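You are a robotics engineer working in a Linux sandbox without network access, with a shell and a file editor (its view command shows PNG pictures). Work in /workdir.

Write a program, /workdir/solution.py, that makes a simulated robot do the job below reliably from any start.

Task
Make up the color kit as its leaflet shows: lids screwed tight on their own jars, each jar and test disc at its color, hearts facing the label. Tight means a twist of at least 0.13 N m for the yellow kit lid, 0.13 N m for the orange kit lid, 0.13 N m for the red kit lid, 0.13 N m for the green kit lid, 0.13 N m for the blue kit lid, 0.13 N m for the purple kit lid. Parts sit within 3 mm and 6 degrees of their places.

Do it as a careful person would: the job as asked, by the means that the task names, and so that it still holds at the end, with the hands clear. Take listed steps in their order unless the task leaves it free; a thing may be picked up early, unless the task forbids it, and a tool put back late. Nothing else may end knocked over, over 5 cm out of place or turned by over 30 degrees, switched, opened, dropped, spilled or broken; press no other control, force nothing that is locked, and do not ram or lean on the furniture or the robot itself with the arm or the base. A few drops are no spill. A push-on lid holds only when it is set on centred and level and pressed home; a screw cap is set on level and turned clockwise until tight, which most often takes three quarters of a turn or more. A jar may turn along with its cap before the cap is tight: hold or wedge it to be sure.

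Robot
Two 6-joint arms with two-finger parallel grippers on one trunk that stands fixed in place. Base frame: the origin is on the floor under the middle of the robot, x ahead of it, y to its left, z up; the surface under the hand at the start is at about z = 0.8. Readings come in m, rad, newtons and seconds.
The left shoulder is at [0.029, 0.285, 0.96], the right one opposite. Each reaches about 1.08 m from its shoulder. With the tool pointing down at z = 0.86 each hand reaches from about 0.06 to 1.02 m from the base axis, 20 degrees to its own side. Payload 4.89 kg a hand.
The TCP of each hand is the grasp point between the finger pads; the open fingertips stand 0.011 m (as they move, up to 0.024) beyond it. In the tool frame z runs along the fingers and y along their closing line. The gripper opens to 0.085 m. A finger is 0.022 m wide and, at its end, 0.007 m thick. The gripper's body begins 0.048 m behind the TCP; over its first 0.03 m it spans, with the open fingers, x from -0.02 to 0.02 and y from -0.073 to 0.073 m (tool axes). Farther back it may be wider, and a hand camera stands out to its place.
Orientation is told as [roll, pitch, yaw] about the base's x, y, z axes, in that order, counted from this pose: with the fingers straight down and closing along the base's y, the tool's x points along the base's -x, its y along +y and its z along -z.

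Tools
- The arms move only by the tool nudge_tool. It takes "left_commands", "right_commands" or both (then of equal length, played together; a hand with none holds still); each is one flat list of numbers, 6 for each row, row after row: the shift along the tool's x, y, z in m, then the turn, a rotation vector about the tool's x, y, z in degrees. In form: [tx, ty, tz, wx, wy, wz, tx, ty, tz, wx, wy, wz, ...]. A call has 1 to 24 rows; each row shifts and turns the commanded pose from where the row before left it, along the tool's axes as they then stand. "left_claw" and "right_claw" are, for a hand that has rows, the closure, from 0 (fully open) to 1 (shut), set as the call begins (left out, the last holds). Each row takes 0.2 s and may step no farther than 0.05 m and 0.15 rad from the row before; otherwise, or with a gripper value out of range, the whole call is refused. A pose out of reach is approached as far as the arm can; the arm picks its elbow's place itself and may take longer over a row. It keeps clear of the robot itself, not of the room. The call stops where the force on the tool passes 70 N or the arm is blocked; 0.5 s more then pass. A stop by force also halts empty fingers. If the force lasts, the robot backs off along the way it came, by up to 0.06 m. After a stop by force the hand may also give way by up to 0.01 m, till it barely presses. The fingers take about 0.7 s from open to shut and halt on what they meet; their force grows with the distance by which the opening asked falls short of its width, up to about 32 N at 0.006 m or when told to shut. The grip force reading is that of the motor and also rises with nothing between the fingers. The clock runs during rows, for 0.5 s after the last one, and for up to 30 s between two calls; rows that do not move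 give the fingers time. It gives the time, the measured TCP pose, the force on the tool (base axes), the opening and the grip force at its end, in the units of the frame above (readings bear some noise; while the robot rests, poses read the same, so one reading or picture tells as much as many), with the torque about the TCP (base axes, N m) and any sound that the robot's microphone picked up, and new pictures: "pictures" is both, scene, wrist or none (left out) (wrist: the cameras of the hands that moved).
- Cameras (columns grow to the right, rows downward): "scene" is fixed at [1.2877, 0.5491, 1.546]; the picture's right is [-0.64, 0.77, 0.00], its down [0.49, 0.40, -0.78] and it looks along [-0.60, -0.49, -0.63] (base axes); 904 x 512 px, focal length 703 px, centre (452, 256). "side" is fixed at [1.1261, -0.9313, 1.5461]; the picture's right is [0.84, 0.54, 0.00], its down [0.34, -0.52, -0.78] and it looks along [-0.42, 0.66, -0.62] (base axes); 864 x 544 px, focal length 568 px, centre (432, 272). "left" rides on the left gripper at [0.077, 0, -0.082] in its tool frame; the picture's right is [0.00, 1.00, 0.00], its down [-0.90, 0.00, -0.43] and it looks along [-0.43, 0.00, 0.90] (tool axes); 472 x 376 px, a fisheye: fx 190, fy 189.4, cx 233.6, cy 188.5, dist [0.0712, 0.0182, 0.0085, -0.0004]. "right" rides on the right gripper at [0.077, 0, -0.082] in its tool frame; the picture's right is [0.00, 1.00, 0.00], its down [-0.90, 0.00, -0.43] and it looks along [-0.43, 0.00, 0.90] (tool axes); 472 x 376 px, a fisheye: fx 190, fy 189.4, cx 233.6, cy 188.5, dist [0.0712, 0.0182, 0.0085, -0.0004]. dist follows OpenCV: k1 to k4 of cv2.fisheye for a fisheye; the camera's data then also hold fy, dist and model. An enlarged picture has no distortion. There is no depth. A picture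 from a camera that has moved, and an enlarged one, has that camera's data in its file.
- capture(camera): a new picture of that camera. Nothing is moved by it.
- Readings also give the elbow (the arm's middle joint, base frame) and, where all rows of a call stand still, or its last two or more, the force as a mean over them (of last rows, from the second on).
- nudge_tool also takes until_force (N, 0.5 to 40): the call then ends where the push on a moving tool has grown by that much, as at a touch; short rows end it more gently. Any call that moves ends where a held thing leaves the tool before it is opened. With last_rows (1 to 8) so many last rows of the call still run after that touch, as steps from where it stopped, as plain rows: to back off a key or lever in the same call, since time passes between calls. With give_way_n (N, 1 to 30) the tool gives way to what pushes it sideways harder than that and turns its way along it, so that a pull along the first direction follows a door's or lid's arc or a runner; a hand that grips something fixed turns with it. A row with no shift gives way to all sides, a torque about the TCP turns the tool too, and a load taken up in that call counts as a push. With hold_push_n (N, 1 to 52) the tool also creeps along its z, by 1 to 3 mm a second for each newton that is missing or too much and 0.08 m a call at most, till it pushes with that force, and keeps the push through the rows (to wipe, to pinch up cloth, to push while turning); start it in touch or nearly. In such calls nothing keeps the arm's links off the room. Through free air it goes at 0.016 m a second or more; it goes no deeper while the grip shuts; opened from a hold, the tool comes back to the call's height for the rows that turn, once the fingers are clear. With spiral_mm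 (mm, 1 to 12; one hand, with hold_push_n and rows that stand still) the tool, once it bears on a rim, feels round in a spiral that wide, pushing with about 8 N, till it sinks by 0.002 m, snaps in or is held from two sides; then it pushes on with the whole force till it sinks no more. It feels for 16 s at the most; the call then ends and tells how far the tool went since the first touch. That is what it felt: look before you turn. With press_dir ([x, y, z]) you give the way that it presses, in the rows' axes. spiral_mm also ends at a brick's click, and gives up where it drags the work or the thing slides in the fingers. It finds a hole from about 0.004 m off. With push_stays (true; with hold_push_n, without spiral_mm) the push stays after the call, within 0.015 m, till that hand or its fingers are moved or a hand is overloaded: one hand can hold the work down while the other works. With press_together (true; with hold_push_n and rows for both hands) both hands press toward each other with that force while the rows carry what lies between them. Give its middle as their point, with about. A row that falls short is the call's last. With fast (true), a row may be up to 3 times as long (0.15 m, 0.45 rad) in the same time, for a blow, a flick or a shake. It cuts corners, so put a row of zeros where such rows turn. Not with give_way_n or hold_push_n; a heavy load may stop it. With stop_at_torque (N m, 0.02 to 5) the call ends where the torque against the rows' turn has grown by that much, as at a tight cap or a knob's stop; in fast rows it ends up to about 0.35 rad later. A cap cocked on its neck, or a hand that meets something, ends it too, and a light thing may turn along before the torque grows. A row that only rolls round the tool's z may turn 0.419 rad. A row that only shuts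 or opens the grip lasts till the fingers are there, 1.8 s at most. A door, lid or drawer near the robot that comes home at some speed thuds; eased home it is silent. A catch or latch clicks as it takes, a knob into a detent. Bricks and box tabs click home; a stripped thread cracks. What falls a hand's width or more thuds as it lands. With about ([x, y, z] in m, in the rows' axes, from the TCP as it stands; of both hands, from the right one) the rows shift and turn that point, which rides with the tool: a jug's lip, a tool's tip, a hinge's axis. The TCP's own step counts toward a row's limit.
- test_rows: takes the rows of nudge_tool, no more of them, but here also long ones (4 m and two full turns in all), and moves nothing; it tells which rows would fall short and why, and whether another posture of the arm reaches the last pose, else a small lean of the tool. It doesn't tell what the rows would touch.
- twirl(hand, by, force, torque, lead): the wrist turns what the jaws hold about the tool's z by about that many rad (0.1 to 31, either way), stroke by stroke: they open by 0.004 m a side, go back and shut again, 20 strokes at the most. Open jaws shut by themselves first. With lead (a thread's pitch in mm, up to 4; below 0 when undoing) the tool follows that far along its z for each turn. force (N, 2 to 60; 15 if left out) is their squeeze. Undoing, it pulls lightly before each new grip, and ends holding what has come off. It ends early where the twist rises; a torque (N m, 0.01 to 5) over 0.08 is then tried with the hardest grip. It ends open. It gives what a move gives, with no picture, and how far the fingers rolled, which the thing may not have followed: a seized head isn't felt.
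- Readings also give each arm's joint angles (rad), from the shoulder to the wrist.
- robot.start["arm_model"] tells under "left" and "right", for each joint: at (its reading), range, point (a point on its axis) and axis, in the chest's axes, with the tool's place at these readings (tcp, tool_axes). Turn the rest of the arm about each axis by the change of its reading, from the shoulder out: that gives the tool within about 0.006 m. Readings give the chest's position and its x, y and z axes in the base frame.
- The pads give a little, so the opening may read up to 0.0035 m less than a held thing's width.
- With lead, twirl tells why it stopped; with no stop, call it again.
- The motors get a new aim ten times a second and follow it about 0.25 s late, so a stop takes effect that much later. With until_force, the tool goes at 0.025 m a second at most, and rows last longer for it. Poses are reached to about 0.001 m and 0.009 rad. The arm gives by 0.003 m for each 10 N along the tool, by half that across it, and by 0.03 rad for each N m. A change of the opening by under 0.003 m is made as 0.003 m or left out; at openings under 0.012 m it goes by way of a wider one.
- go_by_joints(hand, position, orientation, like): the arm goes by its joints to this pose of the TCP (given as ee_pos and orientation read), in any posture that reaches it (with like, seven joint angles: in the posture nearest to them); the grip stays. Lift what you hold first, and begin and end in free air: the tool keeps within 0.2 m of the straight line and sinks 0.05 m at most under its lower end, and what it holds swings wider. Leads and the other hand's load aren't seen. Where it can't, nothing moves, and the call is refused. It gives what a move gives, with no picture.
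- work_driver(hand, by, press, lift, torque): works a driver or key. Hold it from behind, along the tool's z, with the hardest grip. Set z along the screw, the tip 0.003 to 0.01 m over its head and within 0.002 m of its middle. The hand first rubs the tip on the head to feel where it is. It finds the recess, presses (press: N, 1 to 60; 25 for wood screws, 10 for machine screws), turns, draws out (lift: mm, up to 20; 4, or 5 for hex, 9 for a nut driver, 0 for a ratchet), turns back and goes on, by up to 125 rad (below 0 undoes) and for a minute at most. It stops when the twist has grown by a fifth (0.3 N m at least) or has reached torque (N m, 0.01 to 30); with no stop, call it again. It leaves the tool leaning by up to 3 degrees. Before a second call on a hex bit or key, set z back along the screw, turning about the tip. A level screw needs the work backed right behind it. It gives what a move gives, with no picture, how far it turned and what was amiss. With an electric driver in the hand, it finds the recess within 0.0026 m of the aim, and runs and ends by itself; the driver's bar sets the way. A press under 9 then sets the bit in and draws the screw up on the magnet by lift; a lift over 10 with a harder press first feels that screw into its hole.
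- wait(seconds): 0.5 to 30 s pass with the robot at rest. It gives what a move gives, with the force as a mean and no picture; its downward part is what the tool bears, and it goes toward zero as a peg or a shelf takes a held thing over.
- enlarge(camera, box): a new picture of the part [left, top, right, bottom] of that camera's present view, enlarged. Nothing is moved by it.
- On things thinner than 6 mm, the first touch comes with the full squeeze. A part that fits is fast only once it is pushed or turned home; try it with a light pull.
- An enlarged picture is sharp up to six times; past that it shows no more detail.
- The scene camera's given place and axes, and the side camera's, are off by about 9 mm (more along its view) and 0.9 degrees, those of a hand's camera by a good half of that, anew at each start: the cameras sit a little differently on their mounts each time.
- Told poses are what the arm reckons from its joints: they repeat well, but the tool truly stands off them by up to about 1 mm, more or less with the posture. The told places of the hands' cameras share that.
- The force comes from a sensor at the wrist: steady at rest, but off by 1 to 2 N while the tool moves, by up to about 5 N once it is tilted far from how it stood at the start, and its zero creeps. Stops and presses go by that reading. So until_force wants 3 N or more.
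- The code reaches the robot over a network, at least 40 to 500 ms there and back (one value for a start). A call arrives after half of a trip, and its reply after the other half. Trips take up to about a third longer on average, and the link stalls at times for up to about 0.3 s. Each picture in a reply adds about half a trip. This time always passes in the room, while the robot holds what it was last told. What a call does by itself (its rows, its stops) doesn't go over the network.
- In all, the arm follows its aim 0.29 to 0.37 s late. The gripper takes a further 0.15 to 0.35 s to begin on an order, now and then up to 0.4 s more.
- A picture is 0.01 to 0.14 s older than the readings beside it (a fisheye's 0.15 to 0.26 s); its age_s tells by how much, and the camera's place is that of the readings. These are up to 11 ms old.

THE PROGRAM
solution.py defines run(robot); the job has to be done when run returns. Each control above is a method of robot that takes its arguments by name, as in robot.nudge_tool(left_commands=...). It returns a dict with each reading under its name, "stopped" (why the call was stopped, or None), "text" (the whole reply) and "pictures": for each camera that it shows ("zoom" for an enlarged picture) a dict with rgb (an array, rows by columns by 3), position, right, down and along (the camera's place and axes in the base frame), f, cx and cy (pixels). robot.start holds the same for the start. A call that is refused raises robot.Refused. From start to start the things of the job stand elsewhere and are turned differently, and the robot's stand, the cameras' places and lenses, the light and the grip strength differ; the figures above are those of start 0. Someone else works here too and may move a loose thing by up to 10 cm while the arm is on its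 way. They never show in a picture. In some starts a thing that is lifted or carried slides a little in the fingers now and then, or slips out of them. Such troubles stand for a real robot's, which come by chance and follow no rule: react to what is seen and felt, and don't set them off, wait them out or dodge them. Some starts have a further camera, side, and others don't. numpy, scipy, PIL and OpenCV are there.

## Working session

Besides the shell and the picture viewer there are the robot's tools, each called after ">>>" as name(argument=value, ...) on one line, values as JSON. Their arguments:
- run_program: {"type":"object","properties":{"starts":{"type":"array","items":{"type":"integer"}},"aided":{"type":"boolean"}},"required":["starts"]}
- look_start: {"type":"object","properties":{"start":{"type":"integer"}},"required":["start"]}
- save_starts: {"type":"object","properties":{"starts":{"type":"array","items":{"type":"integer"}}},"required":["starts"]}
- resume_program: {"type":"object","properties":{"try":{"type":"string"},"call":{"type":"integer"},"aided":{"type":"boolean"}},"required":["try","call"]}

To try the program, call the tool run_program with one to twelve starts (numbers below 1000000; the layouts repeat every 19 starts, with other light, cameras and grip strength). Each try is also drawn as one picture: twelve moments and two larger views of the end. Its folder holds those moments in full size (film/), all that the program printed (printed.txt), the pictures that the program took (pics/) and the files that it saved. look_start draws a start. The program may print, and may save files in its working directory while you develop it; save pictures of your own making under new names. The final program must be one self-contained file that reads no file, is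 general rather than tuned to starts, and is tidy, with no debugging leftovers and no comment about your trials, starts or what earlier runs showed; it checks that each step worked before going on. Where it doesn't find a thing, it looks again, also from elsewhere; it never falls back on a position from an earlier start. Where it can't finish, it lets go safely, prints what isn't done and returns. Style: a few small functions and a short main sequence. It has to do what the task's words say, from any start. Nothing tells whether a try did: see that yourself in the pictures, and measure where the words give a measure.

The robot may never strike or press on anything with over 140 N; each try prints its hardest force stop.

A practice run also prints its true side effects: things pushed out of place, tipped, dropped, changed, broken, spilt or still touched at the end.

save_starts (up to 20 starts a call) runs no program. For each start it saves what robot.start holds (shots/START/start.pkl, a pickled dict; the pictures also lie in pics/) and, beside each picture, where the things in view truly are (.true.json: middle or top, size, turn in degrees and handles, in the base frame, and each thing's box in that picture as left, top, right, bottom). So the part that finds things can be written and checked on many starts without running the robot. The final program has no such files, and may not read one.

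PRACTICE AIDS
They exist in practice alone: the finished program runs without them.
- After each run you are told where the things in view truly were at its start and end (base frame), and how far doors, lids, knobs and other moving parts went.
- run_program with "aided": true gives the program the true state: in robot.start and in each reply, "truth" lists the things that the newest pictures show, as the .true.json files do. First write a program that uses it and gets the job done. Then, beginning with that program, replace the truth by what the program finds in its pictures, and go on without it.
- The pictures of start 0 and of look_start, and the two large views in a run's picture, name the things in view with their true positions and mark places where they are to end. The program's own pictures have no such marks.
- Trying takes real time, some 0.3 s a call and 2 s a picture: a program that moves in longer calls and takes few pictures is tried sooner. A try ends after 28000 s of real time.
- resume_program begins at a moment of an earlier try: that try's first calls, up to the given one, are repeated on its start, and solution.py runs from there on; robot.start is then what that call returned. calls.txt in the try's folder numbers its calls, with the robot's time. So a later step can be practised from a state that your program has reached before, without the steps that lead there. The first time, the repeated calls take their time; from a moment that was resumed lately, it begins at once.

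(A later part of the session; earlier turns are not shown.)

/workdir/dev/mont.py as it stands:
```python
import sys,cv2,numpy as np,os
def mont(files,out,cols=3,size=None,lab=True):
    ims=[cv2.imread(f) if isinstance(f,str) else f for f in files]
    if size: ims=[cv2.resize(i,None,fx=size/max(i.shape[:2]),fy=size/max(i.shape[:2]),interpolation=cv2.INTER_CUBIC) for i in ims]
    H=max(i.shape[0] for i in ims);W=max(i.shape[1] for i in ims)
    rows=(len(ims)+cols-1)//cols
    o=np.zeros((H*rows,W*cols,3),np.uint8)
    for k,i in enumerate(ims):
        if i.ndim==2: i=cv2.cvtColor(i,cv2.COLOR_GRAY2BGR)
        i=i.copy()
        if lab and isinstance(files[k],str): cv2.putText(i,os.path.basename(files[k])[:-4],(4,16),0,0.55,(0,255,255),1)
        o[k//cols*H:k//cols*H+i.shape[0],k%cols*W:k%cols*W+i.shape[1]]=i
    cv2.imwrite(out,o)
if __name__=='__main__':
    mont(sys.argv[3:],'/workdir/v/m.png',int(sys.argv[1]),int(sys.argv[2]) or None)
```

```bash
cd /workdir; cat dev/p1.py; cat dev/hooks.py; cat dev/lg.py; cat dev/build.sh
```

```text
"""Makes up the color kit as its leaflet shows: jars, lids, test discs, graphite block and bottle.

The hand cameras are calibrated on the rack's labels. Each part is then found, measured, carried
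to its place and checked there; a part that is not in its place is found and placed again.
"""
import itertools
from collections import namedtuple

import cv2
import numpy as np
from scipy.optimize import least_squares
from scipy.spatial.distance import cdist
from scipy.spatial.transform import Rotation

UP = np.array([0.0, 0.0, 1.0])
LEVEL = np.eye(3)
TOOL_DOWN = np.diag([-1.0, 1.0, -1.0])
CAMERA_ON_HAND = np.array([-0.077, 0.0, 0.082])
FULL_OPENING = 0.085
TABLE_TOP, BOARD_TOP = 0.8, 0.806
CLEAR_HEIGHT = 0.92
EASY_REACH, FULL_REACH = 0.88, 0.895
TIGHTENING_TWIST = 0.2
ATTEMPTS = 3

# Where a hand goes to look for parts: ahead of the rack, to its left, and the height.
LOOKOUTS = [(0.07, 0.25, 1.05), (0.0, 0.15, 1.08), (-0.07, -0.2, 1.0), (0.08, -0.21, 1.1)]
# The hand's yaw, its shift to the left and its height for each picture that calibrates its camera.
CALIBRATION_VIEWS = [(0, 0, 1.02), (np.pi / 2, 0, 0.9), (0, 0.07, 0.92), (0, -0.07, 0.92), (-np.pi / 2, 0, 0.9)]

# Hue from, hue to (degrees), least saturation and least value of each color, in the leaflet's order.
SHADES = {'purple': (262, 325, 0.2, 0.15), 'blue': (214, 245, 0.3, 0.15), 'green': (85, 155, 0.22, 0.15),
          'red': (-14, 13, 0.45, 0.15), 'orange': (20, 39, 0.56, 0.4), 'yellow': (42, 68, 0.4, 0.4)}
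# An upright disc is lit by the wood before it, so it looks darker and warmer.
DISC_SHADES = {'purple': (270, 345, 0.25, 0.12), 'blue': (214, 262, 0.2, 0.12), 'green': (62, 155, 0.3, 0.12),
               'red': (-14, 19, 0.62, 0.15), 'orange': (19, 35, 0.65, 0.25), 'yellow': (35, 62, 0.62, 0.25)}
WOOD = (15, 48, 0.2, 0.15)

# The rack's frame lies in the middle of its top; x points from a label to its jar.
RACK_TOP = TABLE_TOP + 0.021
RACK_HALF = np.array([0.085, 0.116])
POCKETS = {'purple': (-0.025, -0.028), 'blue': (-0.025, 0.028), 'green': (-0.025, 0.084),
           'red': (0.054, -0.028), 'orange': (0.054, 0.028), 'yellow': (0.054, 0.084)}
LABELS = {color: np.array([x - 0.048, y, 0.0]) for color, (x, y) in POCKETS.items()}


class Trouble(Exception):
    """A step did not work out."""


# ---------------------------------------------------------------- geometry

class Frame(namedtuple('Frame', 'centre axes')):
    """Where a thing is: its middle, and its axes as columns."""

    def point(self, local):
        return self.centre + np.asarray(local) @ self.axes.T

    def local(self, points):
        return (points - self.centre) @ self.axes

    def carry(self, inner):
        return Frame(self.point(inner.centre), self.axes @ inner.axes)

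    def inverse(self):
        return Frame(-self.centre @ self.axes, self.axes.T)

    def shifted(self, shift):
        return Frame(self.centre + shift, self.axes)

    def at_height(self, z):
        return self.shifted((z - self.centre[2]) * UP)

    def backed(self, rise):
        """Moved along its own z until it is this much higher."""
        return self.shifted(rise * self.axis / self.axis[2])

    def slid(self, eye, z):
        """Moved along the line of sight to this height."""
        ray = eye - self.centre
        return self.shifted((z - self.centre[2]) * ray / ray[2])

    def settled(self):
        """Set upright or laid level, whichever is nearer."""
        return Frame(self.centre, facing(UP if self.axis[2] > 0.7 else unit(self.axis * (1, 1, 0)), self.axes[:, 0]))

    def rolled(self, angle):
        """Turned about its own x."""
        return Frame(self.centre, self.axes @ turn([angle, 0, 0]))

    @property
    def roll(self):
        return np.arctan2(self.axes[2, 1], self.axes[2, 2])

    @property
    def axis(self):
        return self.axes[:, 2]

    @property
    def lean(self):
        return lean_to(self.axis)

    @property
    def tilt(self):
        return np.linalg.norm(self.lean)

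    @property
    def yaw(self):
        x, y, _ = turn(-self.lean) @ self.axes[:, 0]
        return np.arctan2(y, x)


def unit(vector):
    return vector / np.linalg.norm(vector)


def turn(rotvec):
    return Rotation.from_rotvec(rotvec).as_matrix()


def heading(angle):
    return np.array([np.cos(angle), np.sin(angle), 0.0])


def wrap(angle, period=2 * np.pi):
    return (angle + period / 2) % period - period / 2


def lean_to(axis):
    """The shortest rotation vector that takes the vertical to this axis."""
    normal = np.cross(UP, axis)
    return normal / max(np.linalg.norm(normal), 1e-9) * np.arccos(np.clip(axis[2], -1, 1))


def pose(place, yaw=0.0, lean=(0.0, 0.0, 0.0)):
    return Frame(np.asarray(place, float), turn(lean) @ turn(yaw * UP))


def facing(axis, toward):
    """Axes with z along this axis and x turned toward that direction."""
    y = unit(np.cross(axis, toward))
    return np.c_[np.cross(y, axis), y, axis]


def level_grid(centre, half, step):
    x, y = (np.arange(-h, h, step) for h in half)
    return centre + x[:, None, None] * LEVEL[0] + y[None, :, None] * LEVEL[1]


# ---------------------------------------------------------------- outlines
# An outline lists pieces: a shade (None for the part's own), and rows of a point and its outward direction.

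def arc(radius, z, first, last, outward=None):
    angles = np.radians(np.arange(first, last + 1, 7))
    ring = np.c_[np.cos(angles), np.sin(angles), 0 * angles]
    return np.c_[ring * radius + z * UP, ring if outward is None else np.tile(outward, (len(ring), 1))]


def edge(first, last, outward):
    return np.c_[np.linspace(first, last, 10), np.tile(outward, (10, 1))]


def flanks(radius, low, high):
    return np.vstack([edge((0, s * radius, low), (0, s * radius, high), (0, s, 0)) for s in (-1, 1)])


def rectangle(centre, x, y):
    rows = [edge((s * x, -0.8 * y, 0), (s * x, 0.8 * y, 0), (s, 0, 0)) for s in (-1, 1)]
    rows += [edge((-0.8 * x, s * y, 0), (0.8 * x, s * y, 0), (0, s, 0)) for s in (-1, 1)]
    return np.vstack(rows) + np.r_[centre, 0, 0, 0]


def heart():
    """Points of the line that is printed on a disc."""
    t = np.radians(np.r_[20:165:5, -20:-165:-5])
    height = 13 * np.cos(t) - 5 * np.cos(2 * t) - 2 * np.cos(3 * t) - np.cos(4 * t)
    return 0.000445 * np.c_[0 * t, 16 * np.sin(t) ** 3, height] + (0.001, 0, 0.0011)


LABEL_OUTLINE = [(None, rectangle((0, -0.011, 0), 0.006, 0.011)), ('white', rectangle((0, 0.011, 0), 0.006, 0.011))]


# ---------------------------------------------------------------- pictures

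class View:
    """A hand camera's picture, white-balanced, with the camera's corrected place."""

    def __init__(self, picture, gains, mount):
        self.data = picture
        self.rgb = np.clip(picture['rgb'] * (gains / 255), 0, 1).astype(np.float32)
        self.remount(mount)

    def remount(self, mount):
        told = np.array([self.data[k] for k in ('right', 'down', 'along')]).T
        self.eye = Frame(self.data['position'] + told @ mount[:3], told @ turn(mount[3:]))
        return self

    def project(self, points):
        lens, seen = self.data, self.eye.local(points)
        if 'dist' in lens:
            off_axis = np.maximum(np.hypot(seen[..., 0], seen[..., 1]), 1e-9)
            angle = np.arctan2(off_axis, seen[..., 2])
            scale = angle * np.polyval(np.r_[lens['dist'][::-1], 1], angle ** 2) / off_axis
        else:
            scale = 1 / np.maximum(seen[..., 2], 1e-3)
        focus, middle = (lens['f'], lens.get('fy', lens['f'])), (lens['cx'] - 0.5, lens['cy'] - 0.5)
        return seen[..., :2] * scale[..., None] * focus + middle

    def pixels_per_metre(self, points):
        return self.data['f'] / self.eye.local(points)[..., 2]

    def sample(self, points):
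        return pixels_at(self.rgb, self.project(points))


def pixels_at(image, uv):
    return cv2.remap(image, uv.astype(np.float32), None, cv2.INTER_LINEAR)


def white_balance(picture):
    """Channel gains that make the table, the commonest near-neutral surface, gray."""
    points = level_grid((0.72, 0.1, TABLE_TOP), (0.28, 0.5), 0.004)
    rgb = cv2.blur(View(picture, np.ones(3), np.zeros(6)).sample(points), (2, 2)).reshape(-1, 3)
    chroma = np.log(rgb[(rgb.min(1) > 0.2) & (rgb.max(1) < 0.96)])
    chroma -= chroma.mean(1, keepdims=True)
    gray = np.zeros(3)
    for radius in (0.3, 0.15, 0.1, 0.06, 0.04):
        near = np.linalg.norm(chroma - gray, axis=1) < radius
        if near.any():
            gray = np.median(chroma[near], 0)
    return np.exp(-gray)


def color_mask(rgb, shade, strictness=1.0):
    hue, saturation, value = cv2.split(cv2.cvtColor(rgb, cv2.COLOR_RGB2HSV))
    if shade == 'white':
        return (saturation < 0.22) & (value > 0.35)
    if shade == 'graphite':
        return (saturation * value < 0.09) & (value < 0.36 / strictness) & (value > 0)
    low, high, least_saturation, least_value = shade
    return ((hue - low) % 360 < high - low) & (saturation > strictness * least_saturation) & (value > least_value)


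def patches(mask, points, least, most):
    """Frames, with y along their length, of the mask's patches whose (width, length) in mm lies in this range."""
    count, labels, stats, _ = cv2.connectedComponentsWithStats(mask.astype(np.uint8))
    for number in range(1, count):
        if stats[number, cv2.CC_STAT_AREA] > 30:
            inside = points[labels == number]
            frame = Frame(inside.mean(0), facing(UP, np.r_[np.linalg.eigh(np.cov(inside[:, :2].T))[1][:, 0], 0]))
            size = 1000 * np.ptp(frame.local(inside)[:, :2], axis=0)
            if np.all(size > least) and np.all(size < most):
                yield frame


def outline_samples(view, outline, own_shade, guess):
    """A function that gives, for changes of the guess, the pixels just inside and outside the outline."""
    masks = [color_mask(view.rgb, shade or own_shade, 0.8) for shade, _ in outline]
    images = [cv2.GaussianBlur(np.dstack([view.rgb, mask]), (0, 0), 0.8) for mask in masks]
    scale = view.pixels_per_metre(guess.centre)

    def samples(changes, gap):
        centres, axes = guess.centre + changes[:, None, :3], (guess.axes @ turn(changes[:, 3:])).transpose(0, 2, 1)
        for image, (_, rows) in zip(images, outline):
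            uv = view.project(centres + rows[:, :3] @ axes)
            out = view.project(centres + (rows[:, :3] + 1e-4 * rows[:, 3:]) @ axes) - uv
            out *= max(gap * scale, 1.0) / (np.linalg.norm(out, axis=-1, keepdims=True) + 1e-9)
            yield pixels_at(image, uv - out), pixels_at(image, uv + out)
    return samples


def likeness(inner, outer):
    """Near 1 where the inside is evenly of the wanted color and the outside is not."""
    shade = inner[..., :3].mean(1, keepdims=True)
    near, far = (np.linalg.norm(side[..., :3] - shade, axis=-1) for side in (inner, outer))
    return ((far - near) / (far + near + 0.08) * inner[..., 3]).mean(1)


def contrast(inner, outer):
    return np.sqrt(np.linalg.norm((inner - outer)[..., :3], axis=-1)).mean(1)


def fit_outline(view, outline, shade, guess, spread, count=300):
    """The frame near the guess in which the outline best follows the picture, and each piece's score (0 to 1).

    A cross-entropy search over shift and turn, from coarse color regions down to sharp edges.
    Height and lean, of which one picture tells little, are kept close to the guess.
    """
    samples, limits = outline_samples(view, outline, shade, guess), np.multiply(spread, (9, 9, 2.5, 2.5, 2.5, 9))
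    random, mean, cover = np.random.default_rng(0), np.zeros(6), np.diag(np.square(spread))
    for measure, gaps in ((likeness, np.geomspace(0.0025, 0.0004, 28)), (contrast, [0.0003] * 14)):
        for gap in gaps:
            changes = random.multivariate_normal(mean, cover, count, check_valid='ignore').clip(-limits, limits)
            scores = np.mean([measure(*pair) for pair in samples(changes, gap)], 0)
            scores -= 0.001 * np.square(changes / np.maximum(spread, 1e-6)).sum(1)
            best = changes[np.argsort(-scores)[:count // 8]]
            cover, mean = (cover + (best - mean).T @ (best - mean) / len(best)) / 2, best.mean(0)
        cover *= 9
    scores = [likeness(*pair)[0] for pair in samples(mean[None], 0.0006)]
    return Frame(guess.centre + mean[:3], guess.axes @ turn(mean[3:])), scores


def read_heart(view, disc):
    """How far the heart on a disc is rolled from upright, and how much darker its line is than the disc."""
    rolls = np.radians(np.arange(-180, 180, 2))
    lines, depths = heart() @ turn(rolls[:, None] * LEVEL[0]).transpose(0, 2, 1), []
    for shift in itertools.product([0], *[np.linspace(-0.0012, 0.0012, 7)] * 2):
        inner, line, outer = (view.sample(disc.point(lines * (1, k, k) + shift)).max(-1) + 0.02 for k in (0.8, 1, 1.2))
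        depths.append(np.log(np.minimum(inner, outer) / line).mean(1))
    return rolls[np.max(depths, 0).argmax()], np.max(depths)


# ---------------------------------------------------------------- the rack

def rack_at(x, y, yaw):
    return pose((x, y, RACK_TOP), yaw)


def spot_rack(view):
    """The rack's rough frame, from the pattern that the colored halves of its labels make."""
    points = level_grid((0.62, 0.0, RACK_TOP), (0.3, 0.4), 0.001)
    rgb = view.sample(points)
    found = {c: [complex(*p.centre[:2]) for p in patches(color_mask(rgb, shade), points, (4, 10), (19, 31))]
             for c, shade in SHADES.items()}
    model = {c: complex(x, y - 0.011) for c, (x, y, _) in LABELS.items()}
    best = []
    for a, b in itertools.combinations(LABELS, 2):
        for p, q in itertools.product(found[a], found[b]):
            spin = (q - p) / (model[b] - model[a])
            if abs(abs(spin) - 1) < 0.08:
                pairs = [(model[c], r) for c in LABELS for r in found[c]
                         if abs(p + spin * (model[c] - model[a]) - r) < 0.006]
                best = max(best, pairs, key=len)
    if len(best) < 4:
        return None
    model, seen = np.array(best).T
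    yaw = np.angle(np.vdot(model - model.mean(), seen - seen.mean()))
    centre = seen.mean() - np.exp(1j * yaw) * model.mean()
    return rack_at(centre.real, centre.imag, yaw)


def read_labels(view, rack):
    """Pixels of the middles of those labels that show clearly near their places on this rack."""
    marks = {}
    for color, place in LABELS.items():
        guess = Frame(rack.point(place), rack.axes)
        label, scores = fit_outline(view, LABEL_OUTLINE, SHADES[color], guess, [0.002, 0.002, 0.001, 0, 0, 0.01], 120)
        if min(scores) > 0.3:
            marks[color] = view.project(label.centre)
    return marks


def label_errors(view, rack, marks):
    """How far the seen labels lie from the rack's, in mm."""
    points = rack.point([LABELS[color] for color in marks])
    return ((view.project(points) - list(marks.values())) * 1000 / view.pixels_per_metre(points)[:, None]).ravel()


def fit_rack(view, rack, marks):
    fit = least_squares(lambda x: label_errors(view, rack_at(*x), marks), [*rack.centre[:2], rack.yaw],
                        loss='soft_l1', f_scale=0.3, x_scale=0.01)
    return rack_at(*fit.x)


def fit_mount(sightings, rack):
    """The camera's true seat on the hand, from pictures of the labels, and the misfit in mm."""
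    def errors(x):
        seen = [label_errors(view.remount(x[3:]), rack_at(*x[:3]), marks) for view, marks in sightings]
        return np.concatenate(seen + [x[3:6] / 0.05, x[6:] / 0.1])

    fit = least_squares(errors, np.r_[rack.centre[:2], rack.yaw, np.zeros(6)],
                        loss='soft_l1', f_scale=0.3, x_scale=0.01)
    return fit.x[3:], np.sqrt(np.mean(fit.fun ** 2))


# ======== development hooks
import time, pickle, json
T0=time.time(); N=[0]; NP=[0]; LAST={}
np.set_printoptions(suppress=True,linewidth=250)
def fr(f): return '%s y%.1f t%.1f'%((np.array(f.centre)*1000).round(1).tolist(),np.degrees(f.yaw),np.degrees(f.tilt))
def rl(f): return 'roll %.1f lean %.1f'%(np.degrees(f.roll),np.degrees(np.arcsin(f.axes[2,0])))
LOG=open('log.txt','w')
def log(*a): print('[%d]'%N[0],*a,file=LOG,flush=True)
_print=print
def print(*a,**k):
    _print(*a,**k)
    if 'file' not in k: _print('[%d] !!'%N[0],*a,file=LOG,flush=True)
_call=Arm.call
def call(self,tool,**args):
    r=_call(self,tool,**args); N[0]+=1; h=self.side
    if tool in('capture','enlarge'):
        pic=list(r['pictures'].values())[0]; NP[0]=N[0]
        cv2.imwrite('p%04d.png'%N[0],pic['rgb'][:,:,::-1])
        pickle.dump(dict(pic={k:v for k,v in pic.items() if k!='rgb'},gains=self.gains,mount=self.mount,side=h,rack=tuple(LAST['job'].rack or ()),readings={k:v for k,v in self.readings.items() if k not in('pictures','arm_model')}),open('p%04d.pkl'%N[0],'wb'))
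        for k in [k for k in LAST if k!='job']: del LAST[k]
        for t in r.get('truth',[]): LAST[t['name']]=t
    else:
        opts={k:v for k,v in args.items() if k in('until_force','hold_push_n','stop_at_torque','spiral_mm')}
        extra=[x[:110] for x in r['text'].split('\n') if x and not x.startswith(('hardest','stops so','truth','left_','right_','left j','right j','chest','clock','stopped'))]
        if tool=='wait' or 'left the tool' in (r['stopped'] or '') and not opts and 0.0185<r[h+'_gripper_width']<0.026: pass
        elif opts or r['stopped'] or extra or len(args.get(h+'_commands',[]))==6 and h+'_claw' in args:
            log('   ',h[0],list(opts.values()),fr(self.hand),'F',r[h+'_force'],'Tz',r[h+'_torque'][2],'w',r[h+'_gripper_width'],(r['stopped'] or '').replace('stopped in ','').replace(h+' hand','').replace('the force on the tool changed','F')[:40],extra or '')
    return r
Arm.call=call
_fit=fit_outline
def fit_outline(view,outline,color,guess,spread,count=300):
    f,s=_fit(view,outline,color,guess,spread,count)
    if 0: log('    fit',color,fr(f),np.round(s,2),'d',((f.centre-guess.centre)*1000).round(1))
    return f,s
_fit_part=fit_part
def fit_part(view,part,guess,spread):
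    L=list(_fit_part(view,part,guess,spread)); r=best_fit(L)
    if spread is part.held_spread: log('  held %.1f'%r[1],fr(r[0]),'d',((r[0].centre-guess.centre)*1000).round(1))
    return L
_mount=fit_mount
def fit_mount(s,r):
    m,e=_mount(s,r); log('mount',m.round(4),round(e,2),[len(k) for _,k in s]); return m,e
def tname(part):
    k=type(part).__name__
    return {'Jar':'%s kit jar','Lid':'%s kit lid','Disc':'%s test disc','Block':'%s block','Bottle':'%s kit bottle','LyingBottle':'%s kit bottle','FallenBottle':'%s kit bottle'}[k]%part.color
def wrapm(name):
    f=getattr(Job,name)
    def g(self,*a,**k):
        LAST['job']=self
        if name=='make':
            log('==',a[0],'clock',self.arm.readings['clock'],'real %.0f'%(time.time()-T0))
            json.dump(dict(part=str(a[0]),rack=[*self.rack.centre[:2],self.rack.yaw],arm=self.arm.side,arms={s:[x.gains.tolist(),x.mount.tolist()] for x in self.arms for s in [x.side]}),open('state%04d.json'%N[0],'w'))
        r=f(self,*a,**k)
        if name=='read_rack':
            t=LAST.get('color kit rack'); log('  rack',fr(self.rack),t and (t['centre'],t['yaw']))
        if name=='sight':
            t=LAST.get(tname(a[0])); log('  sight %.1f'%r[1],fr(r[0]),rl(r[0]) if isinstance(a[0],Disc) else '',t and ('true',(np.array(t['centre'])*1000).round().tolist(),t['yaw'],t.get('tilt')) or '')
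        if name=='take': log('  grasp',self.arm.side,fr(a[1]),'reach %.2f'%self.arm.reach([a[1]]))
        if name=='seated': log('  seated',a[0],bool(r),r and (a[0].seat(self.rack).local(r.centre)*1000).round(1))
        if name in('insert','stroke','rack_stands'): log('  '+name,r)
        return r
    setattr(Job,name,g)
for n in('make','read_rack','sight','seated','insert','stroke','calibrate','take','rack_stands'): wrapm(n)
def restore(robot,state,first):
    for s in('left','right'):
        robot.start.setdefault('pictures',{})
    job=Job.__new__(Job); readings=dict(robot.start); job.arms=[]; LAST['job']=job
    for s in('right','left'):
        a=Arm.__new__(Arm); a.robot,a.side,a.readings=robot,s,readings; a.sign=1 if s=='left' else -1
        a.shoulder=np.array([0.06,0.42*a.sign,0.96]); a.gains,a.mount=map(np.array,state['arms'][s]); job.arms.append(a)
        a.first_picture=robot.capture(camera=s)['pictures'][s]; a.first_hand=hand_in(readings,s); N[0]+=1
    N[0]+=first
    job.arm=job.arms[state['arm']=='left']; job.rack=rack_at(*state['rack']); job.lookouts=list(LOOKOUTS)
    return job
import sys,re
# lg.py RUN 'part' [nth] : the log of one part
run,part=sys.argv[1:3]; L=open(f'/workdir/runs/{run}/log.txt').read().split('\n'); on=False; n=0; out=[]
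for l in L:
    if '] ==' in l:
        on=part in l; n+=on
        if len(sys.argv)>3: on=on and n==int(sys.argv[3])
    if on and ']   rack ' not in l: print(re.sub(r' +',' ',l)[:170])
#!/bin/bash
# build.sh [extra files] -> solution.py
cd /workdir; cat dev/p1.py dev/p2.py dev/p3.py "$@" > solution.py; python3 -c "import ast;ast.parse(open('solution.py').read())"; wc -l solution.py
```

```bash
cd /workdir; python3 dev/lg.py 022_start44 'yellow lid' | head -90; echo ------; python3 dev/lg.py 022_start52 'purple jar' | head -80
```

```text
[456] == yellow lid clock 812.1 real 2026
[460] sight 1.8 [415.1, -216.6, 808.6] y81.6 t0.1 
[463] sight 1.9 [411.5, -219.9, 806.9] y-177.0 t0.1 
[465] l [4] [411.2, -219.9, 826.0] y-60.3 t0.0 F [-0.3, -0.5, -0.1] Tz 0.0 w 0.0532 row 18 (): F by as much as was asked; th 
[467] l [] [411.2, -220.1, 833.2] y-60.3 t0.1 F [-0.5, 1.0, 5.7] Tz -0.02 w 0.0 
[468] l [] [411.0, -219.5, 850.7] y-60.3 t0.1 F [0.3, -0.4, -1.1] Tz 0.01 w 0.0 row 2 (): the held thing left the tool; 
[469] !! yellow lid: not in the fingers
[470] l [] [411.4, -219.8, 852.7] y-60.3 t0.1 F [0.3, 0.1, -1.1] Tz 0.0 w 0.0536 
[475] sight 0.0 [595.5, 21.4, 842.3] y-177.4 t1.0 
[475] seated yellow lid False None
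[479] sight 0.0 [596.6, 18.0, 812.2] y154.4 t1.5 
[480] sight 1.8 [412.2, -219.2, 808.6] y80.9 t0.1 
[483] sight 1.9 [408.8, -222.2, 806.5] y-178.0 t0.0 
[485] l [4] [408.7, -222.4, 826.2] y-60.1 t0.2 F [0.3, 0.0, 0.4] Tz 0.02 w 0.0532 row 18 (): F by as much as was asked; th 
[487] l [] [408.6, -222.2, 833.3] y-60.1 t0.2 F [-0.4, 1.0, 6.3] Tz 0.0 w 0.0 
[488] l [] [408.5, -222.1, 850.6] y-60.1 t0.3 F [0.2, -0.4, -1.4] Tz -0.01 w 0.0 row 2 (): the held thing left the tool; 
[489] !! yellow lid: not in the fingers
[490] l [] [408.5, -222.2, 853.2] y-60.1 t0.3 F [0.2, -0.3, -1.3] Tz -0.02 w 0.0528 
[495] sight 0.0 [592.7, 19.2, 844.6] y-178.3 t0.4 
[495] seated yellow lid False None
[499] sight 0.0 [596.6, 18.2, 812.2] y154.8 t1.2 
[500] sight 1.9 [411.5, -219.5, 808.5] y80.6 t0.1 
[503] sight 1.9 [407.9, -222.7, 806.6] y-177.7 t0.1 
[505] l [4] [407.7, -222.8, 826.1] y-59.8 t0.3 F [-0.2, 0.1, -0.1] Tz 0.01 w 0.0528 row 18 (): F by as much as was asked; th 
[507] l [] [407.4, -223.3, 833.5] y-59.8 t0.5 F [-2.0, 0.0, 6.9] Tz -0.01 w 0.0 
[508] l [] [407.4, -222.3, 850.0] y-59.8 t0.5 F [0.3, -0.2, -0.8] Tz -0.02 w 0.0 row 2 (): the held thing left the tool; 
[509] !! yellow lid: not in the fingers
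[510] l [] [407.1, -223.7, 853.2] y-59.9 t0.5 F [0.0, 0.3, -0.7] Tz -0.01 w 0.0532 
[787] == yellow lid clock 1334.5 real 3139
[792] sight -0.0 [578.3, 20.2, 844.8] y-177.2 t0.1 
[792] seated yellow lid False None
[797] sight 2.0 [408.6, -224.8, 809.6] y-19.4 t0.2 
[798] sight 0.0 [594.1, 32.6, 811.4] y-100.3 t1.7 
[805] sight 1.8 [406.7, -224.2, 807.1] y-177.6 t0.1 
[807] l [4] [406.4, -224.7, 820.4] y-0.2 t0.1 F [-0.2, -0.6, 0.4] Tz 0.01 w 0.0528 row 21 (): F by as much as was asked; th 
[809] l [] [406.4, -224.7, 824.6] y0.2 t0.3 F [-0.3, 0.2, -0.9] Tz -0.01 w 0.0376 
[810] grasp left [406.7, -224.2, 826.3] y-0.0 t0.1 reach 0.74
[813] rack_stands True
[814] held 1.1 [593.2, 19.8, 892.6] y-176.4 t0.2 d [ 0.6 -0.6 -0.1]
[815] l [4] [591.8, 21.1, 861.7] y0.0 t0.1 F [-0.7, -0.4, 0.7] Tz 0.01 w 0.0376 row 20 (): F by as much as was asked; th 
[815] insert True
[816] l [] [591.8, 21.1, 861.8] y0.0 t0.1 F [-0.4, -0.6, 0.1] Tz 0.0 w 0.0476 
[821] sight 2.0 [591.4, 20.7, 843.9] y-178.0 t0.1 
[821] seated yellow lid True [0.6 0.2 1.5]
[823] l [4] [591.2, 20.5, 870.7] y134.8 t0.2 F [-0.6, 0.4, 0.8] Tz 0.01 w 0.0244 row 9 (): F by as much as was asked; the 
[824] l [25] [591.5, 20.1, 869.9] y134.8 t0.2 F [-3.9, 1.2, 25.2] Tz 0.0 w 0.0224 
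[825] l [25, 0.2] [592.1, 19.2, 868.1] y171.3 t0.3 F [-3.0, -1.7, 24.1] Tz 0.03 w 0.0216 
[826] stroke False
[829] sight 2.0 [591.5, 20.0, 842.3] y-177.8 t0.2 
[831] l [4] [591.2, 19.6, 868.8] y134.9 t0.3 F [-0.6, 0.0, 0.5] Tz 0.02 w 0.024 row 9 (): F by as much as was asked; the 
[832] l [40] [591.8, 19.4, 866.6] y135.0 t0.4 F [-9.1, 5.2, 37.2] Tz 0.02 w 0.0316 
[833] l [40, 0.2] [595.9, 19.4, 867.6] y-84.4 t0.6 F [-2.3, 2.4, 4.4] Tz -0.03 w 0.022 row 14 (): the torque grew by the amount 
[834] stroke True
[836] sight 2.0 [592.1, 19.1, 841.3] y-178.0 t0.1 
[838] l [4] [591.9, 18.7, 867.6] y134.5 t0.2 F [-0.5, -0.3, 0.6] Tz 0.01 w 0.0236 row 10 (): F by as much as was asked; th 
[839] l [40] [592.4, 18.4, 863.8] y134.5 t0.3 F [-6.3, 3.6, 34.7] Tz 0.01 w 0.0376 
[840] l [40, 0.2] [592.8, 17.9, 867.3] y130.9 t0.2 F [-2.8, 0.3, 4.5] Tz -0.04 w 0.0228 row 2 (): the torque grew by the amount 
[841] stroke True
[845] sight 2.0 [592.9, 18.6, 840.9] y-176.7 t0.1 
[845] seated yellow lid True [ 0.9 1. -1.5]
[849] sight 1.5 [511.8, -91.7, 840.3] y-178.0 t0.6 
[849] seated purple lid True [ 1.6 0. -2.1]
[853] sight 1.8 [512.9, -35.4, 840.8] y-178.3 t0.0 
[853] seated blue lid True [ 1.3 -0.3 -1.6]
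[857] sight 1.6 [513.6, 19.6, 840.5] y-177.8 t0.6 
[857] seated green lid True [ 1.1 0.5 -1.9]
[861] sight 1.8 [591.6, -92.2, 840.5] y-177.7 t0.3 
[861] seated red lid True [ 0.7 -0.7 -1.9]
[865] sight 1.9 [592.1, -37.1, 840.7] y-178.1 t0.1 
[865] seated orange lid True [ 1. 0.4 -1.7]
[869] sight 2.0 [592.6, 18.6, 840.6] y-177.6 t0.2 
[869] seated yellow lid True [ 1.3 0.4 -1.8]
[873] sight 0.9 [477.5, -89.6, 827.7] y179.2 t0.2 roll 0.0 lean -0.2 
[873] seated purple disc True [-1.3 -1.5 -0. ]
[878] sight 2.4 [479.2, -33.4, 827.6] y179.0 t0.7 roll 0.0 lean 0.7 
[878] seated blue disc True [-2.2 -1.8 -0.1]
[883] sight 2.0 [479.4, 20.4, 827.7] y178.6 t0.1 roll -0.0 lean -0.1 
[883] seated green disc True [-1.7 0.3 -0. ]
[888] sight 2.0 [554.6, -93.2, 827.6] y179.6 t4.0 roll -4.0 lean -0.1 
[888] seated red disc True [ 0.9 1.2 -0.1]
[893] sight 2.1 [556.1, -34.3, 827.8] y179.6 t10.0 roll 10.0 lean -0.1 
[893] seated orange disc True [-0.1 -2.1 0.1]
[898] sight 2.5 [556.7, 21.2, 827.8] y179.3 t12.0 roll 12.0 lean -0.1 
[898] seated yellow disc True [ 0.3 -1.4 0.1]
[903] sight 1.7 [585.4, -151.7, 840.6] y87.6 t0.5 
[903] seated green bottle True [-0.9 -0.2 1.6]
[908] sight 1.4 [508.1, -151.7, 824.5] y179.3 t0.0 
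[908] seated graphite block True [-0.4 -0.2 0.5]
[911] !! The kit is made up.

------
[38] == purple jar clock 62.9 real 107
[42] sight 2.4 [594.9, 253.8, 819.6] y162.7 t0.2 
[45] sight 2.2 [595.2, 253.5, 820.2] y-177.7 t0.7 
[47] l [4] [594.7, 254.1, 841.7] y90.2 t0.5 F [0.1, 0.0, 0.4] Tz 0.03 w 0.0524 
[48] l [] [594.7, 254.1, 841.7] y90.2 t0.5 F [0.2, 0.0, 0.4] Tz 0.03 w 0.0 
[49] !! purple jar: not in the fingers
[50] l [] [594.4, 254.0, 861.3] y90.2 t0.5 F [0.0, 0.2, -0.3] Tz 0.0 w 0.0515 
[55] sight -0.0 [496.4, 53.6, 827.9] y-178.6 t0.1 
[55] seated purple jar False None
[60] sight 2.7 [524.3, 244.0, 820.5] y99.4 t1.1 
[63] sight 2.1 [521.1, 243.6, 824.4] y-178.2 t0.6 
[65] l [4] [521.3, 243.5, 846.0] y75.2 t0.5 F [0.1, 0.1, 0.2] Tz 0.02 w 0.0524 
[66] l [] [522.2, 243.4, 848.7] y75.1 t0.7 F [-1.8, 0.0, 7.0] Tz 0.02 w 0.0329 
[67] !! purple jar: not in the fingers
[68] l [] [521.6, 244.0, 866.5] y75.2 t0.9 F [-0.2, 0.2, 0.0] Tz -0.01 w 0.052 
[73] sight -0.0 [495.5, 55.1, 827.9] y-178.3 t0.1 
[73] seated purple jar False None
[78] sight 2.4 [527.2, 228.4, 820.2] y99.1 t1.0 
[81] sight 2.2 [523.9, 228.8, 824.6] y-178.5 t0.7 
[83] l [4] [524.1, 228.9, 846.6] y75.2 t0.6 F [0.0, 0.3, 0.1] Tz 0.02 w 0.052 
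[84] l [] [524.7, 228.9, 848.5] y75.2 t0.7 F [-1.2, 0.4, 5.8] Tz 0.0 w 0.0329 
[85] !! purple jar: not in the fingers
[86] l [] [523.9, 229.4, 866.1] y75.2 t0.9 F [0.2, -0.2, -0.3] Tz -0.01 w 0.052 
[762] == purple jar clock 1452.1 real 3357
[767] sight -0.0 [500.4, 49.3, 827.8] y-178.1 t0.4 
[767] seated purple jar False None
[772] sight 0.0 [463.1, -233.6, 821.7] y144.2 t2.6 
[777] sight 0.0 [466.1, -235.1, 821.7] y38.6 t2.6 
[783] sight 2.7 [531.6, 227.7, 819.7] y-144.1 t0.5 
[786] sight 2.2 [531.8, 227.6, 820.2] y-178.3 t0.8 
[788] l [4] [531.6, 227.4, 841.6] y60.0 t0.9 F [-0.1, 0.6, 0.7] Tz 0.02 w 0.052 
[789] l [] [531.7, 227.4, 840.9] y60.0 t0.9 F [0.1, 0.5, 1.1] Tz 0.03 w 0.0368 
[790] grasp left [531.5, 227.6, 841.1] y60.0 t0.8 reach 0.53
[793] rack_stands True
[794] held 1.6 [502.7, 50.9, 878.5] y94.9 t0.4 d [-0. 0.9 0.3]
[795] l [4] [503.4, 49.9, 849.0] y-88.1 t0.1 F [-0.5, 0.7, 1.0] Tz 0.03 w 0.0368 row 20 (): F by as much as was asked; th 
[795] insert True
[796] l [] [503.4, 49.9, 849.0] y-87.6 t0.1 F [-0.3, 0.4, 0.9] Tz 0.01 w 0.046 
[801] sight 2.3 [502.9, 50.9, 829.0] y-178.5 t0.5 
[801] seated purple jar True [0.8 0.5 1. ]
```

```bash
cd /workdir; python3 dev/lg.py 022_start39 'red lid' | head -120; ls runs/022_start39 | grep -v '^p0\|^state' 
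```

```text
[380] == red lid clock 720.5 real 2003
[388] sight 1.9 [560.3, -323.9, 812.2] y126.0 t0.5 
[389] l [] [558.7, -227.5, 1130.7] y-0.3 t0.2 F [0.0, 0.7, 0.3] Tz -0.02 w 0.0848 ['left hand out of reach, approached as far as the arm can: row 4 (row 4: joint 3 at its
[395] sight 1.9 [559.6, -325.0, 811.5] y178.7 t0.3 
[397] r [4] [560.0, -324.9, 826.0] y-75.1 t0.4 F [0.2, -0.4, 0.0] Tz -0.02 w 0.0532 row 20 (): F by as much as was asked; th 
[399] r [] [559.7, -324.7, 830.8] y-75.1 t0.4 F [0.3, -0.1, -1.1] Tz -0.02 w 0.0376 
[400] grasp right [559.5, -325.0, 830.7] y-75.0 t0.3 reach 0.52
[402] r [] [622.0, -190.1, 910.7] y-38.0 t0.4 F [0.0, -1.0, -1.0] Tz -0.04 w 0.0 row 4 (): the held thing left the tool; 
[404] r [] [683.9, -60.3, 911.7] y-2.6 t0.2 F [0.5, -0.5, -1.0] Tz -0.04 w 0.0472 
[405] !! red lid: not in the fingers
[406] r [] [684.0, -60.2, 920.2] y-2.6 t0.2 F [0.4, -1.0, -1.3] Tz -0.04 w 0.0532 
[410] sight -0.0 [676.7, -60.8, 840.8] y179.2 t1.0 
[410] seated red lid False None
[413] l [] [557.2, -214.3, 1149.2] y0.1 t0.2 F [0.0, 0.1, 0.6] Tz 0.0 w 0.0848 ['left hand out of reach, approached as far as the arm can: row 17 (row 17: joint 3 at its 
[416] sight 1.7 [602.0, -238.7, 822.8] y173.7 t14.9 
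[417] sight 0.0 [691.5, -52.9, 809.0] y-137.6 t0.2 
[420] sight 1.5 [600.7, -239.1, 822.8] y178.0 t17.2 
[422] l [4] [597.8, -239.2, 830.4] y-15.1 t17.0 F [-0.5, 1.0, 0.8] Tz -0.05 w 0.0528 
[424] l [] [595.1, -238.7, 840.2] y-15.0 t17.2 F [0.3, 0.8, 1.1] Tz -0.06 w 0.0376 
[425] grasp left [595.0, -238.9, 841.1] y-15.0 t17.2 reach 0.81
[428] rack_stands True
[429] held 1.5 [684.9, -59.2, 890.4] y176.0 t2.1 d [ 0.4 0.3 -2.3]
[430] l [4] [684.5, -60.0, 872.4] y-2.8 t2.1 F [0.0, 1.4, 1.1] Tz 0.01 w 0.0376 row 15 (): F by as much as was asked; th 
[431] l [8] [684.4, -61.4, 874.3] y-2.8 t1.8 F [-0.3, -0.4, 15.2] Tz -0.02 w 0.0096 
[432] l [] [684.7, -61.8, 879.1] y-2.9 t1.7 F [-0.5, 0.8, 3.9] Tz -0.02 w 0.0476 
[433] !! red lid: not in the fingers
[434] l [] [685.6, -59.9, 909.4] y-2.5 t2.1 F [0.5, 0.7, -0.4] Tz -0.01 w 0.0528 
[439] sight 0.0 [689.1, -59.9, 842.6] y178.8 t0.1 
[439] seated red lid False None
[443] sight 0.0 [692.1, -52.0, 808.4] y-139.1 t0.4 
[444] l [] [560.8, -228.4, 1126.6] y0.1 t0.2 F [0.4, 0.8, -0.2] Tz -0.03 w 0.0848 ['left hand out of reach, approached as far as the arm can: row 4 (row 4: joint 3 at its
[448] sight 0.0 [686.0, -53.9, 812.2] y-106.5 t0.3 
[449] sight 1.1 [680.2, -115.8, 824.2] y-112.5 t9.8 
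[450] sight 0.0 [795.3, -336.5, 808.9] y148.8 t0.3 
[457] sight 0.0 [689.8, -112.2, 806.5] y179.3 t1.7 
[462] sight 0.0 [689.3, -67.9, 812.2] y123.8 t1.5 
[463] sight 0.9 [685.0, -118.9, 809.6] y117.3 t10.7 
[466] sight 0.0 [686.9, -73.4, 812.2] y101.0 t1.5 
[473] sight 1.2 [686.9, -112.8, 812.1] y179.2 t9.4 
[475] r [4] [692.2, -113.0, 844.5] y90.0 t9.3 F [-0.1, -1.7, 0.3] Tz -0.04 w 0.0536 row 14 (): F by as much as was asked; th 
[475] !! red lid: the fingers met something
[476] r [] [692.3, -112.9, 844.3] y89.9 t9.1 F [0.5, -1.7, -1.5] Tz -0.05 w 0.0532 
[1136] == red lid clock 2277.7 real 7076
[1140] sight 0.0 [701.1, -54.2, 843.1] y178.1 t0.2 
[1140] seated red lid False None
[1144] sight 0.0 [658.5, -64.9, 810.2] y112.7 t0.7 
[1145] sight 0.0 [702.5, -60.4, 812.2] y123.0 t1.5 
[1146] sight 1.0 [690.4, -97.7, 809.7] y116.2 t10.2 
[1149] sight 0.0 [700.2, -65.9, 812.2] y100.1 t1.5 
[1152] sight 0.0 [711.5, -39.8, 807.4] y-138.7 t1.3 
[1153] l [] [577.4, -217.4, 1123.2] y-0.1 t0.2 F [-0.6, 0.0, -0.2] Tz 0.0 w 0.0852 ['left hand out of reach, approached as far as the arm can: row 4 (row 4: joint 3 at it
[1157] sight 0.0 [699.3, -46.6, 812.2] y-106.5 t0.5 
[1158] sight 0.1 [686.2, -91.8, 809.9] y-107.2 t17.7 
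[1159] sight 0.0 [795.4, -337.0, 809.0] y142.7 t0.1 
[1166] sight 1.0 [692.1, -91.4, 812.2] y178.8 t8.8 
[1168] l [4] [699.3, -91.0, 860.5] y15.0 t8.7 F [-0.1, -0.3, 1.3] Tz 0.0 w 0.0532 row 10 (): F by as much as was asked; th 
[1168] !! red lid: the fingers met something
[1169] l [] [699.2, -91.0, 860.6] y15.0 t8.7 F [-0.4, -0.5, 0.9] Tz 0.0 w 0.0532 
[1174] sight 0.0 [700.9, -54.4, 843.6] y178.7 t0.7 
[1174] seated red lid False None
[1178] sight 0.0 [653.4, -49.7, 842.4] y111.3 t14.6 
[1179] sight 0.0 [702.1, -60.3, 812.2] y122.9 t1.5 
[1180] sight 1.0 [690.2, -97.6, 809.6] y115.9 t10.2 
[1183] sight 0.0 [700.0, -66.3, 812.2] y100.3 t1.5 
[1186] sight 0.0 [707.9, -42.7, 811.4] y-139.8 t1.4 
[1187] sight 0.2 [673.6, -47.7, 826.2] y-132.5 t0.9 
[1188] l [] [576.8, -216.3, 1125.7] y-0.0 t0.2 F [0.3, -0.4, -0.6] Tz -0.01 w 0.0852 ['left hand out of reach, approached as far as the arm can: row 4 (row 4: joint 3 at 
[1192] sight 0.0 [699.3, -46.1, 812.2] y-106.7 t0.6 
[1193] sight 0.2 [643.1, -73.6, 841.9] y-92.0 t22.2 
[1194] sight 0.0 [795.8, -336.5, 808.7] y143.1 t0.4 
[1201] sight 1.0 [692.2, -91.5, 812.2] y178.7 t8.8 
[1203] l [4] [699.2, -91.8, 860.1] y15.0 t8.9 F [0.0, -0.5, 0.2] Tz -0.02 w 0.0532 row 10 (): F by as much as was asked; th 
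[1203] !! red lid: the fingers met something
[1204] l [] [699.2, -91.8, 860.2] y15.0 t8.9 F [-0.1, -0.2, 0.0] Tz 0.0 w 0.0532 
[1209] sight 0.0 [701.1, -54.6, 842.9] y177.8 t0.5 
[1209] seated red lid False None
[1213] sight 0.0 [702.3, -60.4, 812.2] y122.5 t1.6 
[1214] sight 0.0 [653.2, -50.8, 841.6] y112.5 t11.6 
[1215] sight 1.0 [690.5, -97.6, 809.8] y116.2 t10.2 
[1218] sight 0.0 [700.1, -65.9, 812.2] y99.9 t1.6 
[1221] sight 0.0 [710.4, -40.2, 808.0] y-138.3 t1.4 
[1222] sight 0.2 [672.4, -49.1, 827.8] y-132.2 t0.7 
[1223] l [] [579.0, -217.6, 1124.5] y0.2 t0.6 F [-0.1, -0.4, -0.6] Tz -0.01 w 0.0852 ['left hand out of reach, approached as far as the arm can: row 4 (row 4: joint 3 at 
[1227] sight 0.0 [699.1, -46.4, 812.2] y-106.1 t0.5 
[1228] sight 0.2 [643.2, -73.8, 841.9] y-92.2 t22.1 
[1229] sight 0.0 [796.0, -336.6, 808.3] y142.7 t0.6 
[1236] sight 1.0 [692.1, -91.4, 812.2] y178.5 t8.7 
[1238] l [4] [699.2, -91.8, 860.5] y15.3 t8.6 F [-0.3, -0.7, 1.6] Tz 0.0 w 0.0532 row 10 (): F by as much as was asked; th 
[1238] !! red lid: the fingers met something
[1239] l [] [699.2, -91.7, 860.6] y15.3 t8.5 F [-0.2, -0.6, 0.9] Tz -0.02 w 0.0532 
calls.txt
film
film.png
log.txt
p1001.pkl
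p1001.png
p1004.pkl
p1004.png
p1005.pkl
p1005.png
p1006.pkl
p1006.png
p1009.pkl
p1009.png
p1016.pkl
p1016.png
p1017.pkl
p1017.png
p1023.pkl
p1023.png
p1026.pkl
p1026.png
p1028.pkl
p1028.png
p1034.pkl
p1034.png
p1037.pkl
p1037.png
p1039.pkl
p1039.png
p1053.pkl
p1053.png
p1055.pkl
p1055.png
p1059.pkl
p1059.png
p1060.pkl
p1060.png
p1061.pkl
p1061.png
p1064.pkl
p1064.png
p1071.pkl
p1071.png
p1072.pkl
p1072.png
p1077.pkl
p1077.png
p1079.pkl
p1079.png
p1083.pkl
p1083.png
p1084.pkl
p1084.png
p1087.pkl
p1087.png
p1095.pkl
p1095.png
p1096.pkl
p1096.png
p1101.pkl
p1101.png
p1103.pkl
p1103.png
p1111.pkl
p1111.png
p1118.pkl
p1118.png
p1126.pkl
p1126.png
p1134.pkl
p1134.png
p1136.pkl
p1136.png
p1138.pkl
p1138.png
p1140.pkl
p1140.png
p1143.pkl
p1143.png
p1144.pkl
p1144.png
p1145.pkl
p1145.png
p1146.pkl
p1146.png
p1148.pkl
p1148.png
p1149.pkl
p1149.png
p1151.pkl
p1151.png
p1152.pkl
p1152.png
p1156.pkl
p1156.png
p1157.pkl
p1157.png
p1158.pkl
p1158.png
p1159.pkl
p1159.png
p1164.pkl
p1164.png
p1166.pkl
p1166.png
p1172.pkl
p1172.png
p1174.pkl
p1174.png
p1177.pkl
p1177.png
p1178.pkl
p1178.png
p1179.pkl
p1179.png
p1180.pkl
p1180.png
p1182.pkl
p1182.png
p1183.pkl
p1183.png
p1185.pkl
p1185.png
p1186.pkl
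p1186.png
p1187.pkl
p1187.png
p1191.pkl
p1191.png
p1192.pkl
p1192.png
p1193.pkl
p1193.png
p1194.pkl
p1194.png
p1199.pkl
p1199.png
p1201.pkl
p1201.png
p1207.pkl
p1207.png
p1209.pkl
p1209.png
p1212.pkl
p1212.png
p1213.pkl
p1213.png
p1214.pkl
p1214.png
p1215.pkl
p1215.png
p1217.pkl
p1217.png
p1218.pkl
p1218.png
p1220.pkl
p1220.png
p1221.pkl
p1221.png
p1222.pkl
p1222.png
p1226.pkl
p1226.png
p1227.pkl
p1227.png
p1228.pkl
p1228.png
p1229.pkl
p1229.png
p1234.pkl
p1234.png
p1236.pkl
p1236.png
p1242.pkl
p1242.png
p1244.pkl
p1244.png
p1248.pkl
p1248.png
p1249.pkl
p1249.png
p1251.pkl
p1251.png
p1252.pkl
p1252.png
p1254.pkl
p1254.png
p1255.pkl
p1255.png
p1256.pkl
p1256.png
p1260.pkl
p1260.png
p1261.pkl
p1261.png
p1262.pkl
p1262.png
p1263.pkl
p1263.png
p1264.pkl
p1264.png
p1269.pkl
p1269.png
p1271.pkl
p1271.png
p1279.pkl
p1279.png
p1282.pkl
p1282.png
p1289.pkl
p1289.png
p1292.pkl
p1292.png
p1299.pkl
p1299.png
p1302.pkl
p1302.png
p1317.pkl
p1317.png
p1319.pkl
p1319.png
p1324.pkl
p1324.png
p1325.pkl
p1325.png
p1326.pkl
p1326.png
p1331.pkl
p1331.png
p1332.pkl
p1332.png
p1333.pkl
p1333.png
p1334.pkl
p1334.png
p1337.pkl
p1337.png
p1338.pkl
p1338.png
p1340.pkl
p1340.png
p1341.pkl
p1341.png
p1344.pkl
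p1344.png
p1348.pkl
p1348.png
p1352.pkl
p1352.png
p1353.pkl
p1353.png
p1354.pkl
p1354.png
p1359.pkl
p1359.png
p1360.pkl
p1360.png
p1361.pkl
p1361.png
p1364.pkl
p1364.png
p1365.pkl
p1365.png
p1367.pkl
p1367.png
p1368.pkl
p1368.png
p1373.pkl
p1373.png
p1375.pkl
p1375.png
p1386.pkl
p1386.png
p1388.pkl
p1388.png
p1392.pkl
p1392.png
p1393.pkl
p1393.png
p1394.pkl
p1394.png
p1399.pkl
p1399.png
p1400.pkl
p1400.png
p1401.pkl
p1401.png
p1402.pkl
p1402.png
p1405.pkl
p1405.png
p1406.pkl
p1406.png
p1408.pkl
p1408.png
p1409.pkl
p1409.png
p1412.pkl
p1412.png
p1416.pkl
p1416.png
p1420.pkl
p1420.png
p1421.pkl
p1421.png
p1422.pkl
p1422.png
p1427.pkl
p1427.png
p1429.pkl
p1429.png
p1436.pkl
p1436.png
p1443.pkl
p1443.png
p1451.pkl
p1451.png
p1453.pkl
p1453.png
p1462.pkl
p1462.png
p1464.pkl
p1464.png
p1473.pkl
p1473.png
p1475.pkl
p1475.png
p1491.pkl
p1491.png
p1493.pkl
p1493.png
p1495.pkl
p1495.png
p1497.pkl
p1497.png
p1499.pkl
p1499.png
p1501.pkl
p1501.png
p1503.pkl
p1503.png
p1505.pkl
p1505.png
p1507.pkl
p1507.png
p1509.pkl
p1509.png
p1511.pkl
p1511.png
p1513.pkl
p1513.png
p1516.pkl
p1516.png
p1518.pkl
p1518.png
p1521.pkl
p1521.png
p1523.pkl
p1523.png
p1526.pkl
p1526.png
p1528.pkl
p1528.png
p1531.pkl
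p1531.png
p1533.pkl
p1533.png
p1536.pkl
p1536.png
p1538.pkl
p1538.png
p1541.pkl
p1541.png
p1543.pkl
p1543.png
pics
printed.txt
solution.py
```

```bash
cd /workdir; R=runs; python3 dev/mont.py 4 400 $R/022_start44/p0459.png $R/022_start44/p0463.png $R/022_start44/p0805.png $R/022_start39/p0420.png $R/022_start39/p0429.png $R/022_start39/p0449.png $R/022_start39/p0473.png $R/022_start39/p1166.png; ls $R/022_start44/p045* $R/022_start39/p044*
```

```text
runs/022_start39/p0442.pkl
runs/022_start39/p0442.png
runs/022_start39/p0443.pkl
runs/022_start39/p0443.png
runs/022_start39/p0447.pkl
runs/022_start39/p0447.png
runs/022_start39/p0448.pkl
runs/022_start39/p0448.png
runs/022_start39/p0449.pkl
runs/022_start39/p0449.png
runs/022_start44/p0454.pkl
runs/022_start44/p0454.png
runs/022_start44/p0456.pkl
runs/022_start44/p0456.png
runs/022_start44/p0459.pkl
runs/022_start44/p0459.png
```

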